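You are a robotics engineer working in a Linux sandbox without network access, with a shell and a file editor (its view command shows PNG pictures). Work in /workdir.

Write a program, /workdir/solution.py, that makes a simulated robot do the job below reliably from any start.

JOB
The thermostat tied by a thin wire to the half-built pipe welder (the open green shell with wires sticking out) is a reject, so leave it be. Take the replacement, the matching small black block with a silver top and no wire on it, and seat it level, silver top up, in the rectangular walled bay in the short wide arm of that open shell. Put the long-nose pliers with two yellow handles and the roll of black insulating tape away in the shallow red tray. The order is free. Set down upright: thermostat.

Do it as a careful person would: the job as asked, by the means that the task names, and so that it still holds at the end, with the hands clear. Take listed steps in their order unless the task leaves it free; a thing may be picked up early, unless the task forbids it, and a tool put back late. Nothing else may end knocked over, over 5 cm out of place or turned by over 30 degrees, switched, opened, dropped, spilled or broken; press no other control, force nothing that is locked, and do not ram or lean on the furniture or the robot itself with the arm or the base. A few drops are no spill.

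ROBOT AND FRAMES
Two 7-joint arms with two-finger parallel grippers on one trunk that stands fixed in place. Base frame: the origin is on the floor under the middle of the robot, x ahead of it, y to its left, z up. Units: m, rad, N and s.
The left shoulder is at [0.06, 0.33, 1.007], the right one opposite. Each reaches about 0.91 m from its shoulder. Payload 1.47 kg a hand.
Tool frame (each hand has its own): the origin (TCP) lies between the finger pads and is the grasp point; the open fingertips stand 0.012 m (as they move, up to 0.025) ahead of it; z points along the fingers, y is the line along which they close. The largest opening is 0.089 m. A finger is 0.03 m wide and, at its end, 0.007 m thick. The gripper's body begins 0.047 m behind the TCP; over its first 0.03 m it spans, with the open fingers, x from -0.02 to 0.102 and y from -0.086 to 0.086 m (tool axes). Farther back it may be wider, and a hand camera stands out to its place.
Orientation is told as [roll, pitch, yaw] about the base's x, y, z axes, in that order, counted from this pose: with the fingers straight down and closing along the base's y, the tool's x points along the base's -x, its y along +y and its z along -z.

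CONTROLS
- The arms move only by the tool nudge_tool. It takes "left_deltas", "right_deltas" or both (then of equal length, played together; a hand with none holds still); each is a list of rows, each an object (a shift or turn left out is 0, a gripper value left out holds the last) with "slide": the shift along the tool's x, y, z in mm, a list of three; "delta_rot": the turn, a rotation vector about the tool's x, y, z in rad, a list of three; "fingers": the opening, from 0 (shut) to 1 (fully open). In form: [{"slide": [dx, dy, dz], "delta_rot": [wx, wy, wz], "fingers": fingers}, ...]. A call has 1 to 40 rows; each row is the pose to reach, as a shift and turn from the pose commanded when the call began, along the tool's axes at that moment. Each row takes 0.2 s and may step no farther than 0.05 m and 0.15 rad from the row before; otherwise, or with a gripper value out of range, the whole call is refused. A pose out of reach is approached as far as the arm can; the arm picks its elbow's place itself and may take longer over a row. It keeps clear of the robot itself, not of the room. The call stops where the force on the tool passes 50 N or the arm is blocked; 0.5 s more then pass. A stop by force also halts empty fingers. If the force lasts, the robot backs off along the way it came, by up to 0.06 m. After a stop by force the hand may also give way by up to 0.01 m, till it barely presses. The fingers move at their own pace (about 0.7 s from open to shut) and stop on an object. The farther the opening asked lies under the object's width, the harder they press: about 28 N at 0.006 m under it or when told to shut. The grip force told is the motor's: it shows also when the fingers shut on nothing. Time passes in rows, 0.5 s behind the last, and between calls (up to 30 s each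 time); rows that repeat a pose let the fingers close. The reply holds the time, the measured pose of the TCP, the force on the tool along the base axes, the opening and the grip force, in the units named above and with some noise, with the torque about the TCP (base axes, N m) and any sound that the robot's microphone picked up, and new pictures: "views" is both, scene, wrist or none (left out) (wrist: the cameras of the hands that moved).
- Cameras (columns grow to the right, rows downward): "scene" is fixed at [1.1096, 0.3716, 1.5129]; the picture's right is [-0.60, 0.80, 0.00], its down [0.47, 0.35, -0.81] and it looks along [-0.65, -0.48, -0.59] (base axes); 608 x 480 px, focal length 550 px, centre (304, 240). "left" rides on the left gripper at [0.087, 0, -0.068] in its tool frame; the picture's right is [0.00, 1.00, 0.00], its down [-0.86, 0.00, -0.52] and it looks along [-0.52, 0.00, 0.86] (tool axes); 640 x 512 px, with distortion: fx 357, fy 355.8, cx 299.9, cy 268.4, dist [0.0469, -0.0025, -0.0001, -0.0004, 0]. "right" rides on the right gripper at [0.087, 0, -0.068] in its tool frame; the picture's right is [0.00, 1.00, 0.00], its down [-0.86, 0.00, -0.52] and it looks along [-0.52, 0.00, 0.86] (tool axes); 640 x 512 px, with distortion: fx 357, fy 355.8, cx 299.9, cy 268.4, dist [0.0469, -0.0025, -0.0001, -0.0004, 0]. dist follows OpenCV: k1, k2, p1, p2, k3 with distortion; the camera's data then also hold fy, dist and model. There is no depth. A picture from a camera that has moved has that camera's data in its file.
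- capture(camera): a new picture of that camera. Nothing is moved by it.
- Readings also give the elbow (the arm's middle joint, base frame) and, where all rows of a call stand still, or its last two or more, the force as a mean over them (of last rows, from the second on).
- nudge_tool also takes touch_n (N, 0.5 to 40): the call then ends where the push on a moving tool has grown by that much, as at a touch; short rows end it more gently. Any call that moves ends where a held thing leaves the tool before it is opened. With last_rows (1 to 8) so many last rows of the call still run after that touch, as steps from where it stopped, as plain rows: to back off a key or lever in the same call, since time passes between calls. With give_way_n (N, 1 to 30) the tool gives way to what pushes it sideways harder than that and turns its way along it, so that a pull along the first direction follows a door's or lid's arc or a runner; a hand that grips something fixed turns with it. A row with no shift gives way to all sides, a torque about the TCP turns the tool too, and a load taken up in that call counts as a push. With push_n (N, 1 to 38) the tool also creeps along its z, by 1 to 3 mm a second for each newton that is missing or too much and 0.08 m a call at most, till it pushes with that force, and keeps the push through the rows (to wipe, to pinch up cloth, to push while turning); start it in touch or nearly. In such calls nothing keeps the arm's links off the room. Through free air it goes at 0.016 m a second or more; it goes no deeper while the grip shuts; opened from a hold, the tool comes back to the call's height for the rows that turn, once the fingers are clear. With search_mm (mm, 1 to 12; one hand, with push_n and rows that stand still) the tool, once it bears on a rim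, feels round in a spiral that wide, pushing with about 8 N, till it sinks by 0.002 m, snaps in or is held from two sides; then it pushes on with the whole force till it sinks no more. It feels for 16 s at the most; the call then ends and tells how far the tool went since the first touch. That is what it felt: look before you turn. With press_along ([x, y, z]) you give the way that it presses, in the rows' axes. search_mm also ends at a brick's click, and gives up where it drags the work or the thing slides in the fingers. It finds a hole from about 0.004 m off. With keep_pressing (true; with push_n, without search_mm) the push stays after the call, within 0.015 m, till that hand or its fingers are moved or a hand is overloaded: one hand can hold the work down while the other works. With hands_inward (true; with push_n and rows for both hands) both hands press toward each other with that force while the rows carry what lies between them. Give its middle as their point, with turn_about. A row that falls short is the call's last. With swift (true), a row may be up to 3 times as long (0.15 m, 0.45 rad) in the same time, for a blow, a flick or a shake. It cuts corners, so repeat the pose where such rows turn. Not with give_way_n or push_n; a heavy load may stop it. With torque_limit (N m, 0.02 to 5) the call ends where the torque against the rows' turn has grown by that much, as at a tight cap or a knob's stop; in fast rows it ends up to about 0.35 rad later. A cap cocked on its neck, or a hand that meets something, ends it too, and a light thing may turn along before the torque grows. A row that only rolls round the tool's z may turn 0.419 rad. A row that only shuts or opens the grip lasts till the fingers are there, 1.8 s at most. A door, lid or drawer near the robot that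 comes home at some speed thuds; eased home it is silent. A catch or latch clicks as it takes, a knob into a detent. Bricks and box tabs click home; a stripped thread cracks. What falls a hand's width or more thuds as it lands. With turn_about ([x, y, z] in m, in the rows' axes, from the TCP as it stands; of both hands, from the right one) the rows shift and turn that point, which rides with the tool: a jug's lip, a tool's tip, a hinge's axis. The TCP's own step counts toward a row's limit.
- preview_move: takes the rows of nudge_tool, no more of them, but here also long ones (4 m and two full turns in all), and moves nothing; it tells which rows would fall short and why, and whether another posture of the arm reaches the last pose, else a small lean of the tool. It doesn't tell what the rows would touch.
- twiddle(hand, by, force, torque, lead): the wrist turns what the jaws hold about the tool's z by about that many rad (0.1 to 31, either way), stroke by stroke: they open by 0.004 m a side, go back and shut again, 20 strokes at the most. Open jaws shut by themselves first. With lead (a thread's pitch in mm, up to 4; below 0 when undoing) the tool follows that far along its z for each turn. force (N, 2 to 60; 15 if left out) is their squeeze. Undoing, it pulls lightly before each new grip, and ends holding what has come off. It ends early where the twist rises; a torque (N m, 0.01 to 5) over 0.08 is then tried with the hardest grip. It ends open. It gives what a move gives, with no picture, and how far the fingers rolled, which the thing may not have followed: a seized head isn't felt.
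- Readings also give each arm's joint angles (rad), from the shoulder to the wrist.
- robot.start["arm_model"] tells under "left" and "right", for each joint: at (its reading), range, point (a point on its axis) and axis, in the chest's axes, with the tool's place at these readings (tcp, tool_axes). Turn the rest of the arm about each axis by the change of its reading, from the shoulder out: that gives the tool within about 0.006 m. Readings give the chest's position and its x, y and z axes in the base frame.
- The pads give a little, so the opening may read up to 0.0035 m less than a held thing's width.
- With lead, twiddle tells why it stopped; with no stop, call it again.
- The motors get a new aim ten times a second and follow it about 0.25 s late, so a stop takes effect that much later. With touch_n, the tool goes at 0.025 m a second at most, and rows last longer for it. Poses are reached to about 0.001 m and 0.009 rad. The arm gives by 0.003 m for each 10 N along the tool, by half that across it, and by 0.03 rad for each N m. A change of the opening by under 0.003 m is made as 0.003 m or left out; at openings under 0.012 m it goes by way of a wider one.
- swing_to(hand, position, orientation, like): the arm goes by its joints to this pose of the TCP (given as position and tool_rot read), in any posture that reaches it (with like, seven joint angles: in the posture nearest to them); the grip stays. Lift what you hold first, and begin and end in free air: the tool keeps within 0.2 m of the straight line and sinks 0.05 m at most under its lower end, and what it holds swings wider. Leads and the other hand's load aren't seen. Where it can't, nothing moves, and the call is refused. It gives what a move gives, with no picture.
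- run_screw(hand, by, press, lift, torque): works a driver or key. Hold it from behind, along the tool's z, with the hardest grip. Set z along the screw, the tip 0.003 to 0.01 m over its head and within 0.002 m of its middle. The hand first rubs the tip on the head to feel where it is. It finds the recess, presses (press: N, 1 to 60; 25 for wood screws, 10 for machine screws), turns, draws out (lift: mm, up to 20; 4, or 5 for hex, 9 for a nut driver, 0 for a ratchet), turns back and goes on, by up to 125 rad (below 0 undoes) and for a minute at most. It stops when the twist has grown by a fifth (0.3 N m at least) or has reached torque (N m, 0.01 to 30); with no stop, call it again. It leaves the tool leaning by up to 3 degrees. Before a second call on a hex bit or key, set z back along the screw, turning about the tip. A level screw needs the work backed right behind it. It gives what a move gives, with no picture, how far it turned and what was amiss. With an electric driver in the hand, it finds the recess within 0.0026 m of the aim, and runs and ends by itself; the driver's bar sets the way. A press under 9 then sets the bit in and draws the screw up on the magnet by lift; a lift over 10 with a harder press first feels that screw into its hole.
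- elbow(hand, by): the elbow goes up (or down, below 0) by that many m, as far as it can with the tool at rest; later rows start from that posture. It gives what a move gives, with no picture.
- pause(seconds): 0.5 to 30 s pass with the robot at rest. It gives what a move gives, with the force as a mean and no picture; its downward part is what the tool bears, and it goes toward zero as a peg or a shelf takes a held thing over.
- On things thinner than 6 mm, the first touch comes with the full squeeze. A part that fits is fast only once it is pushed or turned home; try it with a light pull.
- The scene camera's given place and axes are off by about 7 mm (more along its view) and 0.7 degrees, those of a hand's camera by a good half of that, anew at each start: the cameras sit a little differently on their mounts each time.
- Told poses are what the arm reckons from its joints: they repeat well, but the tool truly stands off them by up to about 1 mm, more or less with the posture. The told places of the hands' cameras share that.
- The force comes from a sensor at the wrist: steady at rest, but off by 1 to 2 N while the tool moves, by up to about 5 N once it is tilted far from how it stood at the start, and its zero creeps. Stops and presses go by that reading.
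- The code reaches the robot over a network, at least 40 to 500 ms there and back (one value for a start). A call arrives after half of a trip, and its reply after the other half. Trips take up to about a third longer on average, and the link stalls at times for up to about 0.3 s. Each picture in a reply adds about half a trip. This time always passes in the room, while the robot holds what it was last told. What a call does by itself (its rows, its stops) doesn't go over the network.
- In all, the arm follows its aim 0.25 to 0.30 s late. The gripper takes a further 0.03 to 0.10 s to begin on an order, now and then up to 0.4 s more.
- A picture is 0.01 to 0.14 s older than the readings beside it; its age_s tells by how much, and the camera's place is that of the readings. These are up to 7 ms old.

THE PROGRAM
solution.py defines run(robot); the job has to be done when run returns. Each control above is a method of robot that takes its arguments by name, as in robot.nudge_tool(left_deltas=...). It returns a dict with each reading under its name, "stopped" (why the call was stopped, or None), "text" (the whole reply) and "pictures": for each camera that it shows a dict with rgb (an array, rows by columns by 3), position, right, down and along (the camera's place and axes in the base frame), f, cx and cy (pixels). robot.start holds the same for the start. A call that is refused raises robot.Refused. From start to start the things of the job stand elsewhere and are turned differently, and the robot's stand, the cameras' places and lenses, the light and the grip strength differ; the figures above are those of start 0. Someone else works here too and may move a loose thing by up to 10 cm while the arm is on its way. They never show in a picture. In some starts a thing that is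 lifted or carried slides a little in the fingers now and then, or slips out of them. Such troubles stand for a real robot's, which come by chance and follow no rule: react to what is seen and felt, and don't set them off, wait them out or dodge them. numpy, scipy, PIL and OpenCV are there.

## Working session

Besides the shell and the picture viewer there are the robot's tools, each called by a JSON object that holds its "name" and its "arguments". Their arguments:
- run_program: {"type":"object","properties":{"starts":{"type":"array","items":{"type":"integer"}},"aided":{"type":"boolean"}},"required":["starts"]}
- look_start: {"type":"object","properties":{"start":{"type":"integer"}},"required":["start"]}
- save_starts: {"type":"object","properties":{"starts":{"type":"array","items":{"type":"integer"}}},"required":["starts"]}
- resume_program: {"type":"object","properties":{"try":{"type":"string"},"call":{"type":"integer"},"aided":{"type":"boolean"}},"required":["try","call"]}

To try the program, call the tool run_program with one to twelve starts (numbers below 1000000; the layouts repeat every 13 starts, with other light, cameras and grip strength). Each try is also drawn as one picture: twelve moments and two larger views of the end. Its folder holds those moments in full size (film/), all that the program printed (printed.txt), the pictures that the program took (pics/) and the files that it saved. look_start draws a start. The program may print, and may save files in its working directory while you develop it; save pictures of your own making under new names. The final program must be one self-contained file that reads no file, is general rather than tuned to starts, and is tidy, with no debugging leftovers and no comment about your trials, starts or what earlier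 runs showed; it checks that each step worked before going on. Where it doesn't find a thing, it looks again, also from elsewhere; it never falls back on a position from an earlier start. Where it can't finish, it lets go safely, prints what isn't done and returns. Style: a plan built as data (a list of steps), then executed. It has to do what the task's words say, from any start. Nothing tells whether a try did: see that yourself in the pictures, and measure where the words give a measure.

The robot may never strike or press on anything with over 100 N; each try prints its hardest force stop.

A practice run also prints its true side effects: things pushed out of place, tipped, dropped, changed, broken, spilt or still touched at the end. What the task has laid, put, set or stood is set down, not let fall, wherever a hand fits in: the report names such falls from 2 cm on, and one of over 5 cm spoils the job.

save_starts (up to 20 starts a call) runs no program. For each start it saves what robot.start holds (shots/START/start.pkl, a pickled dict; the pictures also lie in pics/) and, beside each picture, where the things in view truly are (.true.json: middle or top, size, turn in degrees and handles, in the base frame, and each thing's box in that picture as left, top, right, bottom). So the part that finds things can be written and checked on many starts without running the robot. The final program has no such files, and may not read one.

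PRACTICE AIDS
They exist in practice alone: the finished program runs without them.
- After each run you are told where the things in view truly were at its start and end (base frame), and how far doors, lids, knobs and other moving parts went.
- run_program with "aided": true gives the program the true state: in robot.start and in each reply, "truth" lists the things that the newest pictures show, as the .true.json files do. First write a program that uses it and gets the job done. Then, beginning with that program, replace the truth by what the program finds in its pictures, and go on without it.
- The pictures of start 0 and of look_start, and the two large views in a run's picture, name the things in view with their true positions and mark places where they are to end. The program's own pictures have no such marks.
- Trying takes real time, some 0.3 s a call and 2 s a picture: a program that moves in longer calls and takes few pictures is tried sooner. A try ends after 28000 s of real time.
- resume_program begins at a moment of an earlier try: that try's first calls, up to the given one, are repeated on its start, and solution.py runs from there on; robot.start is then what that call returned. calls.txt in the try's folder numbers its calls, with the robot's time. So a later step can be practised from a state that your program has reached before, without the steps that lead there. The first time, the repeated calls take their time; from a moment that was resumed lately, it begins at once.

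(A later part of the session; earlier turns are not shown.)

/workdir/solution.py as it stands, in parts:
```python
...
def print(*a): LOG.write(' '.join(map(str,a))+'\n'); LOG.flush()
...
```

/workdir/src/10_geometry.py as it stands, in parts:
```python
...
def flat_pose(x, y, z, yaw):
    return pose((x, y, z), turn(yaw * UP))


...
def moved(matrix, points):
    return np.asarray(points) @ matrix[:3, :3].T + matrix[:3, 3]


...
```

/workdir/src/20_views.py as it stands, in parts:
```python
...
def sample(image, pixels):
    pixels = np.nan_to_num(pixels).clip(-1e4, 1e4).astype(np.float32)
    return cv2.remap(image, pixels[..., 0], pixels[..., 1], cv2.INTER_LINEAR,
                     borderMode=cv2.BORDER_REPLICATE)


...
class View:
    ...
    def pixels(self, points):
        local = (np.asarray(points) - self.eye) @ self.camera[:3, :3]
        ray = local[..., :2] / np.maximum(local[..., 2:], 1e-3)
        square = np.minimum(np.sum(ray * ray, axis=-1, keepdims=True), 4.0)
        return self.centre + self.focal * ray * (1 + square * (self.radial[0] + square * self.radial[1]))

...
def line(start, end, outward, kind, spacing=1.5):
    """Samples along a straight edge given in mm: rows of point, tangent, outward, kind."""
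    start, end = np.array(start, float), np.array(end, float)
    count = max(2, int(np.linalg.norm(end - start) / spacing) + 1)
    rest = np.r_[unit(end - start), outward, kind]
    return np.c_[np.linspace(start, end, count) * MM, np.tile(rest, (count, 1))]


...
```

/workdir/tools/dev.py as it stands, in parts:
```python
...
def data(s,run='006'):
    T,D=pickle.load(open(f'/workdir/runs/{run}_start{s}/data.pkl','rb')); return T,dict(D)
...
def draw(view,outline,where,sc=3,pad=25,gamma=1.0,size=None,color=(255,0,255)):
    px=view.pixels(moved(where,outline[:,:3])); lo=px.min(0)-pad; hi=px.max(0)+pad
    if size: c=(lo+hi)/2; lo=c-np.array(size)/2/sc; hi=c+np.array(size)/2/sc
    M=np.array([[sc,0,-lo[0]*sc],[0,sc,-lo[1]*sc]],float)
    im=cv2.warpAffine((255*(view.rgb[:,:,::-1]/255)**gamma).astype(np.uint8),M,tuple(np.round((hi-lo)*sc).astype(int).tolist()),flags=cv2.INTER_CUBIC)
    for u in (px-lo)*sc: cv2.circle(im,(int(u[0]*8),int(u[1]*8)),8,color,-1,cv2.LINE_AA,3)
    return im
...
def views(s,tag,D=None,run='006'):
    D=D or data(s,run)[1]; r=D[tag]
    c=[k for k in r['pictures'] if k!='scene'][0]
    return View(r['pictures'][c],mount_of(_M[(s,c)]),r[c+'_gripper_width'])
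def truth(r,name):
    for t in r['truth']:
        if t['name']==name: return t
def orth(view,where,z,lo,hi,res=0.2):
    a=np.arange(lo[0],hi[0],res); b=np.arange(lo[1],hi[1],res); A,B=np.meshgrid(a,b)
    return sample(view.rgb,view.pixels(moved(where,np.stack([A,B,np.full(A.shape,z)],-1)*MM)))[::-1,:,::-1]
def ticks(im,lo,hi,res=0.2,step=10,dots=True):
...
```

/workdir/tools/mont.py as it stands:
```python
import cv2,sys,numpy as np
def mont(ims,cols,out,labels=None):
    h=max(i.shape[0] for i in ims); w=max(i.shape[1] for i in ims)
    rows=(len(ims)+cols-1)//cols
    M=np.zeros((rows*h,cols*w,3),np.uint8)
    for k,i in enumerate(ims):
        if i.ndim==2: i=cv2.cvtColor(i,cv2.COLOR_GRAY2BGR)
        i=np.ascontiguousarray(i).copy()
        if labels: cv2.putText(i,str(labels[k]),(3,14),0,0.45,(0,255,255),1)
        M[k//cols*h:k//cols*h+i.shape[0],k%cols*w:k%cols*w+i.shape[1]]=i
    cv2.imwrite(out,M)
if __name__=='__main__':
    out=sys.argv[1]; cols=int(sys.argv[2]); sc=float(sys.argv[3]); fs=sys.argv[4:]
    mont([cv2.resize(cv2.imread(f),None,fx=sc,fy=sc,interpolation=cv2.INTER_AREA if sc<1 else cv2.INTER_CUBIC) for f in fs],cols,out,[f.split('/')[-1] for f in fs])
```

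View /workdir/view/a.png

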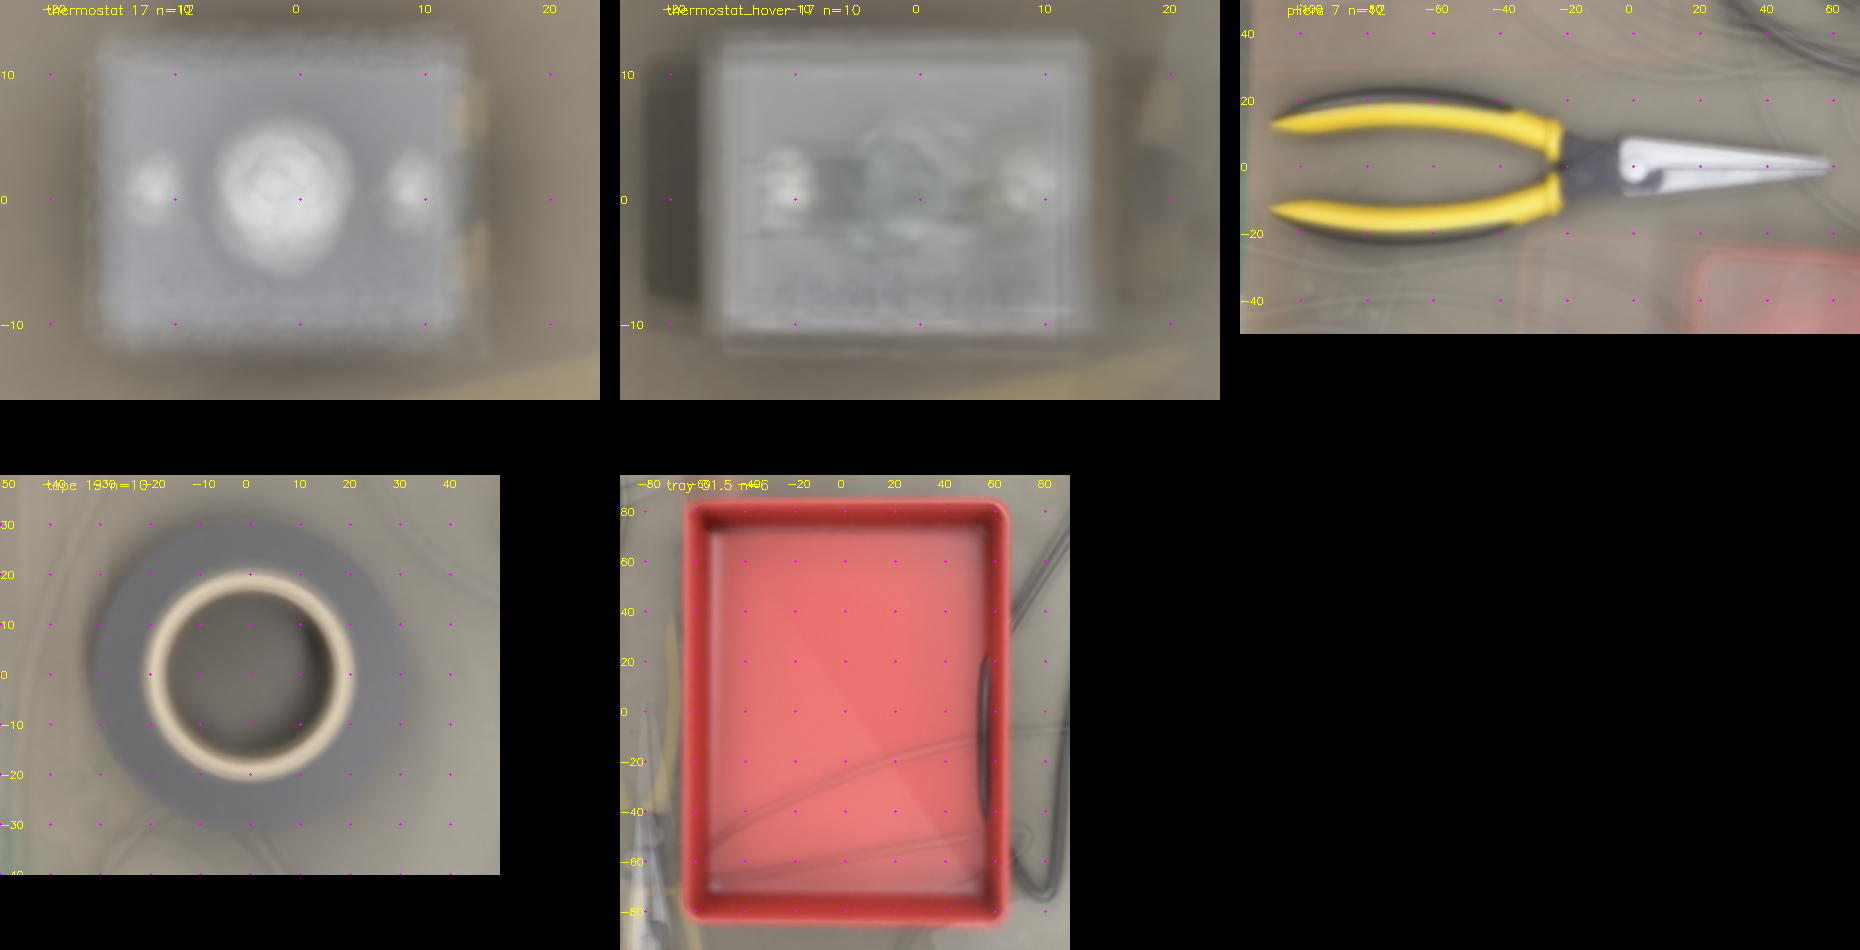

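```bash
cd /workdir; cat > tools/v4.py <<'E'
from dev import *
ims=[];lab=[]
for s in range(1,13):
    T,D=data(s)
    lo,hi=(450,-620),(1020,420)
    a=orth(views(s,'surveyR',D),flat_pose(0,0,0.8,0),10,lo,hi,1.7); b=orth(views(s,'surveyL',D),flat_pose(0,0,0.8,0),10,lo,hi,1.7)
    k=int((420+20)/1.7); a[:k]=b[:k]
    ims.append(np.rot90(ticks(a,lo,hi,1.7,100,False))); lab.append(s)
mont(ims,3,'view/a.png',lab)
E
python3 tools/v4.py
```

```text
(no output)
```

View /workdir/view/a.png

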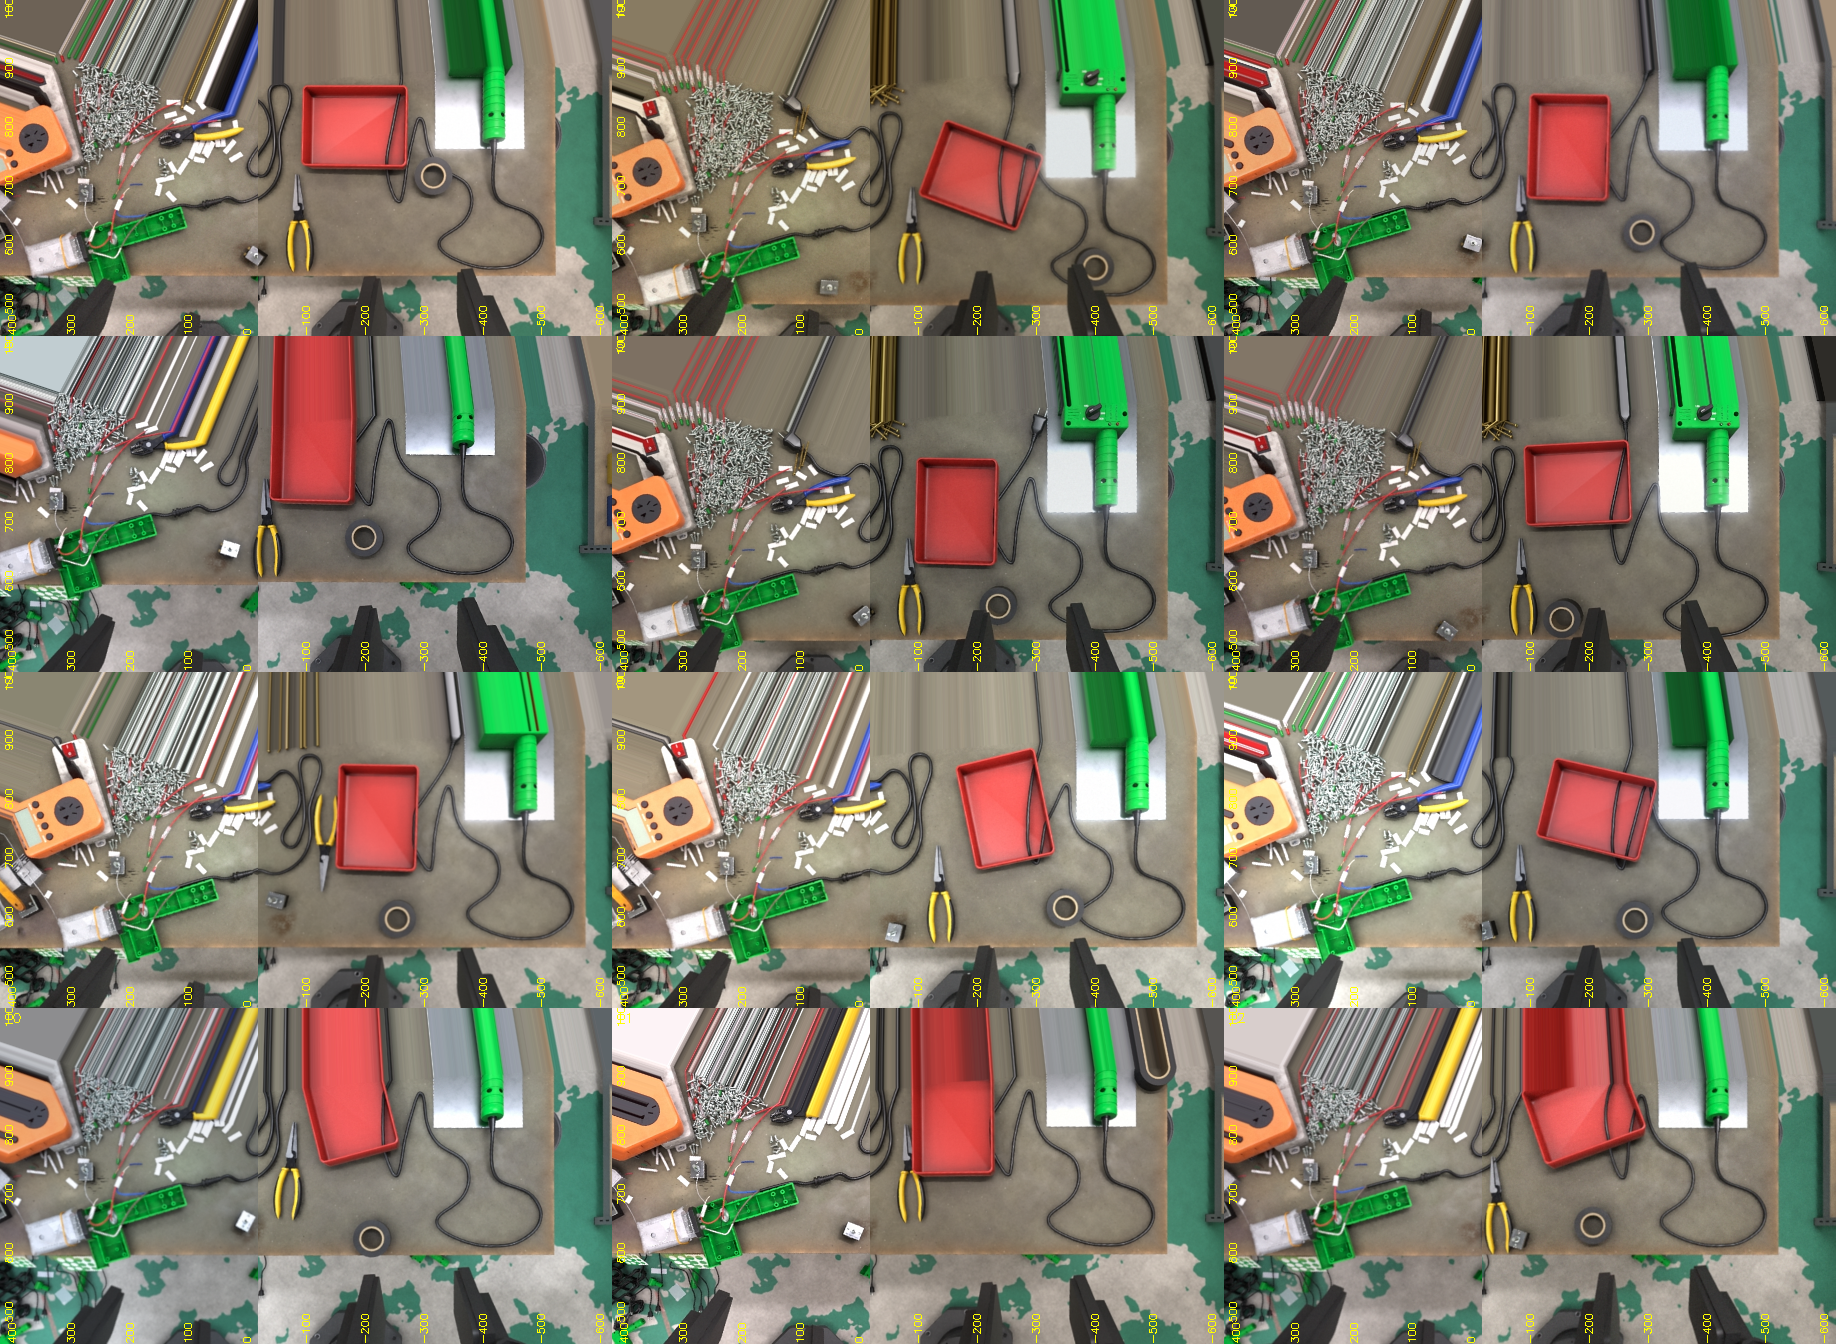

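```bash
cd /workdir; cat > tools/v5.py <<'E'
from dev import *
def col(v,w,pts): 
    px=v.pixels(moved(w,np.array(pts,float)*MM)); ok=sample(v.clear,px[None])[0]>.99
    return np.median(sample(v.rgb,px[None])[0][ok],0) if ok.any() else np.full(3,np.nan)
def f(c): return '%3.0f %5.2f %5.2f'%(c.mean(),np.log(c[0]/c[1]),np.log(c[2]/c[1])) 
G=[(x,y,0) for x in range(590,900,5) for y in range(-450,150,5)]
print('bench | plate | tape | core | yellow | jaw | red | green')
for s in range(1,13):
    T,D=data(s)
    for tag in('surveyR','surveyL','thermostat','pliers','tape'):
        if tag not in D: continue
        v=views(s,tag,D); T={t['name']:t for t in D[tag]['truth']}; o=[col(v,flat_pose(0,0,.8,0),G)]
        def at(n,pts,key='centre',dy=0,n2=None):
            if n not in T or (n2 and n2 not in T): return np.full(3,np.nan)
            return col(v,flat_pose(*T[n2 or n][key][:2],.8,np.radians(T[n]['yaw']+dy)),pts)
        A=np.linspace(0,6,20)
        o+=[at('spare thermostat',[(x,y,17) for x in range(-10,9,2) for y in(-7,7)]),at('insulating tape',[(25*np.cos(a),25*np.sin(a),19) for a in A]),at('insulating tape',[(19*np.cos(a),19*np.sin(a),19) for a in A]),
            at('long-nose pliers',[(x,y,8) for x in range(-85,-55,3) for y in(-15.5,15.5)],'pivot',180,'long-nose pliers moving arm'),at('long-nose pliers',[(x,y,8) for x in range(5,35,3) for y in(-3,3)],'pivot',180,'long-nose pliers moving arm'),
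            at('thermostat tray',[(x,y,3) for x in range(-50,50,5) for y in range(-60,60,5)]),at('thermostat bay of the half-built welder',[(x,y,3) for x in range(-10,10,2) for y in range(-30,0,2)],'top')]
        if tag in('surveyR','surveyL','thermostat'): print('%2d %-7s'%(s,tag[-7:]),' | '.join(f(c) if c[0]==c[0] else ' '*15 for c in o))
E
python3 tools/v5.py
```

```text
bench | plate | tape | core | yellow | jaw | red | green
 1 surveyR 120  0.14 -0.16 | 138  0.03  0.02 |  95  0.06  0.01 | 186  0.14 -0.17 | 181  0.13 -1.22 | 153  0.03  0.01 | 146  0.91 -0.03 |                
 1 surveyL 127  0.10 -0.13 | 159  0.02  0.04 |                 |                 |                 |                 | 127  0.89 -0.01 |  63 -1.97 -1.06
 1 rmostat 120  0.08 -0.17 | 120  0.02  0.02 |                 |                 | 184  0.11 -1.21 |                 |                 |                
 2 surveyR 105  0.13 -0.22 |                 |  70  0.05 -0.04 | 139  0.12 -0.22 |                 |                 | 119  0.90 -0.10 |                
 2 surveyL 118  0.14 -0.23 | 115  0.02 -0.08 |                 |                 |                 |                 | 130  0.95 -0.14 |  56 -1.43 -1.07
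 2 rmostat 108  0.07 -0.27 |  99  0.02 -0.07 |                 |                 |                 |                 |                 |                
 3 surveyR 116  0.13 -0.11 | 132 -0.01  0.04 |  84  0.01  0.03 | 112  0.11 -0.08 | 164  0.14 -0.96 | 151  0.01  0.06 | 124  1.06 -0.01 |                
 3 surveyL 118  0.12 -0.13 | 193  0.02  0.03 |                 |                 |                 |                 | 150  0.73 -0.02 |  60 -1.99 -1.10
 3 rmostat 117  0.08 -0.17 | 135  0.03  0.01 |                 |                 | 175  0.14 -1.17 |                 |                 |                
 4 surveyR 106  0.12 -0.10 | 104 -0.04  0.06 |  73 -0.02  0.07 | 125  0.10 -0.12 |  75  0.17 -0.95 |  49 -0.01  0.14 | 117  1.10  0.01 |                
 4 surveyL 110  0.08 -0.10 | 255 -0.00  0.00 |  72  0.02  0.07 |  80  0.10  0.01 |                 |                 | 130  0.78  0.05 |  60 -2.46 -1.04
 4 rmostat 108  0.07 -0.12 | 117 -0.02  0.08 |                 |                 | 165  0.22 -1.42 |                 |                 |                
 5 surveyR 101  0.09 -0.15 | 156 -0.05  0.06 |  60 -0.02  0.04 | 169  0.08 -0.15 | 157  0.17 -1.19 | 128 -0.02  0.04 | 105  1.08 -0.04 |                
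 5 surveyL 115  0.11 -0.11 | 119 -0.01  0.01 |  69  0.02  0.03 | 182  0.11 -0.19 |                 |                 | 158  0.65 -0.01 |  60 -1.55 -0.97
 5 rmostat 107  0.04 -0.17 |  97 -0.01  0.01 |                 |                 | 142  0.24 -2.15 |                 |                 |                
 6 surveyR 100  0.11 -0.14 | 135 -0.02  0.08 |  60  0.01  0.03 | 161  0.10 -0.16 |                 |                 | 125  0.90 -0.01 |                
 6 surveyL 108  0.10 -0.11 | 102 -0.02  0.02 |  62  0.05  0.01 |  90  0.12 -0.13 |                 |                 | 123  0.91 -0.00 |  53 -1.61 -0.92
 6 rmostat 105  0.03 -0.17 | 101  0.01  0.03 |                 |                 |                 |                 |                 |                
 7 surveyR 117  0.12 -0.13 | 106 -0.02  0.02 |  76  0.02  0.03 | 161  0.11 -0.16 | 178  0.15 -0.90 | 158  0.01  0.04 | 135  0.98 -0.02 |                
 7 surveyL 141  0.05 -0.12 | 255  0.00  0.00 |  97  0.01  0.03 |  97  0.06 -0.02 |                 |                 | 164  0.75 -0.01 |  66 -2.11 -1.05
 7 rmostat 125  0.03 -0.14 | 142 -0.02  0.05 |                 |                 |                 |                 |                 |                
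 8 surveyR 138  0.09 -0.13 | 170 -0.03  0.04 |  96 -0.01  0.02 | 210  0.08 -0.16 | 199  0.02 -0.97 | 195 -0.02  0.03 | 153  0.89 -0.03 |                
 8 surveyL 136  0.08 -0.15 | 155  0.02 -0.01 |                 |                 |                 |                 | 137  0.88 -0.06 |  69 -1.98 -1.07
 8 rmostat 138  0.06 -0.20 | 146  0.01  0.01 |                 |                 | 180  0.10 -1.41 |                 |                 |                
 9 surveyR 116  0.08 -0.10 | 109 -0.05  0.04 |  78 -0.02  0.07 | 180  0.08 -0.12 |                 |                 | 138  0.81  0.03 |                
 9 surveyL 156  0.03 -0.10 | 190 -0.04  0.05 |                 |                 |                 |                 | 148  0.80  0.01 |  85 -1.88 -0.99
 9 rmostat 145  0.01 -0.14 | 137 -0.04  0.05 |                 |                 | 188  0.06 -1.25 |                 |                 |                
10 surveyR 125  0.07 -0.12 | 136 -0.04  0.02 |  76 -0.02  0.04 | 129  0.09 -0.15 | 150  0.17 -1.20 | 135 -0.03  0.06 | 141  0.95  0.00 |                
10 surveyL 115  0.00 -0.08 | 246 -0.02  0.03 |  71 -0.05  0.09 | 139  0.06 -0.11 |                 |                 |                 |  62 -2.38 -0.99
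10 rmostat 115 -0.00 -0.11 | 117 -0.07  0.10 |                 |                 | 159  0.16 -1.33 |                 |                 |                
11 surveyR 118  0.13 -0.16 | 108  0.01 -0.00 |  81  0.02  0.03 |  84  0.07 -0.02 | 168  0.17 -1.06 | 147  0.02  0.03 | 126  1.08 -0.04 |                
11 surveyL 140  0.09 -0.11 | 245  0.00  0.03 |                 |                 |                 |                 | 137  0.85  0.02 |  64 -2.25 -1.05
11 rmostat 123  0.09 -0.14 | 124  0.01  0.05 |                 |                 |                 |                 |                 |                
12 surveyR 120  0.12 -0.15 | 121 -0.02  0.02 |  78  0.03  0.02 | 177  0.11 -0.18 | 176  0.19 -1.09 | 169 -0.00  0.03 | 139  0.91 -0.03 |                
12 surveyL 131  0.07 -0.11 | 212 -0.01  0.06 |  94  0.03  0.07 | 175  0.11 -0.14 |                 |                 |                 |  62 -2.36 -1.07
12 rmostat 130  0.07 -0.13 | 141 -0.01  0.07 |                 |                 | 185  0.09 -1.26 | 210  0.01  0.06 |                 |                
```

```bash
cd /workdir; ls runs/003_start0/pics | grep png | tr '\n' ' '; cat > tools/v6.py <<'E'
from dev import *
ims=[];lab=[]
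for s in range(1,13):
    T,D=data(s)
    for tag in('thermostat','thermostat_hover'):
        t=truth(D[tag],'spare thermostat'); v=views(s,tag,D)
        ims.append(draw(v,line((0,0,17),(0,0,17.1),(1,0,0),0),flat_pose(*t['centre'][:2],.8,0),sc=2.5,size=(260,260))); lab.append(s)
for f in sorted(glob.glob('runs/003_start0/pics/*left.png'))[-11:]:
    ims.append(cv2.resize(cv2.imread(f)[270:470,200:400],(260,260))); lab.append(f[-12:])
mont(ims,7,'view/a.png',lab)
E
python3 tools/v6.py
```

```text
000_left.png 000_right.png 000_scene.png 002_right.png 007_right.png 013_right.png 018_right.png 023_right.png 028_right.png 034_left.png 036_left.png 037_left.png 038_left.png 040_left.png 041_left.png 042_left.png 042_scene.png 043_left.png 043_scene.png 044_left.png 044_scene.png 045_left.png 045_scene.png 046_left.png 047_left.png 048_left.png 
```

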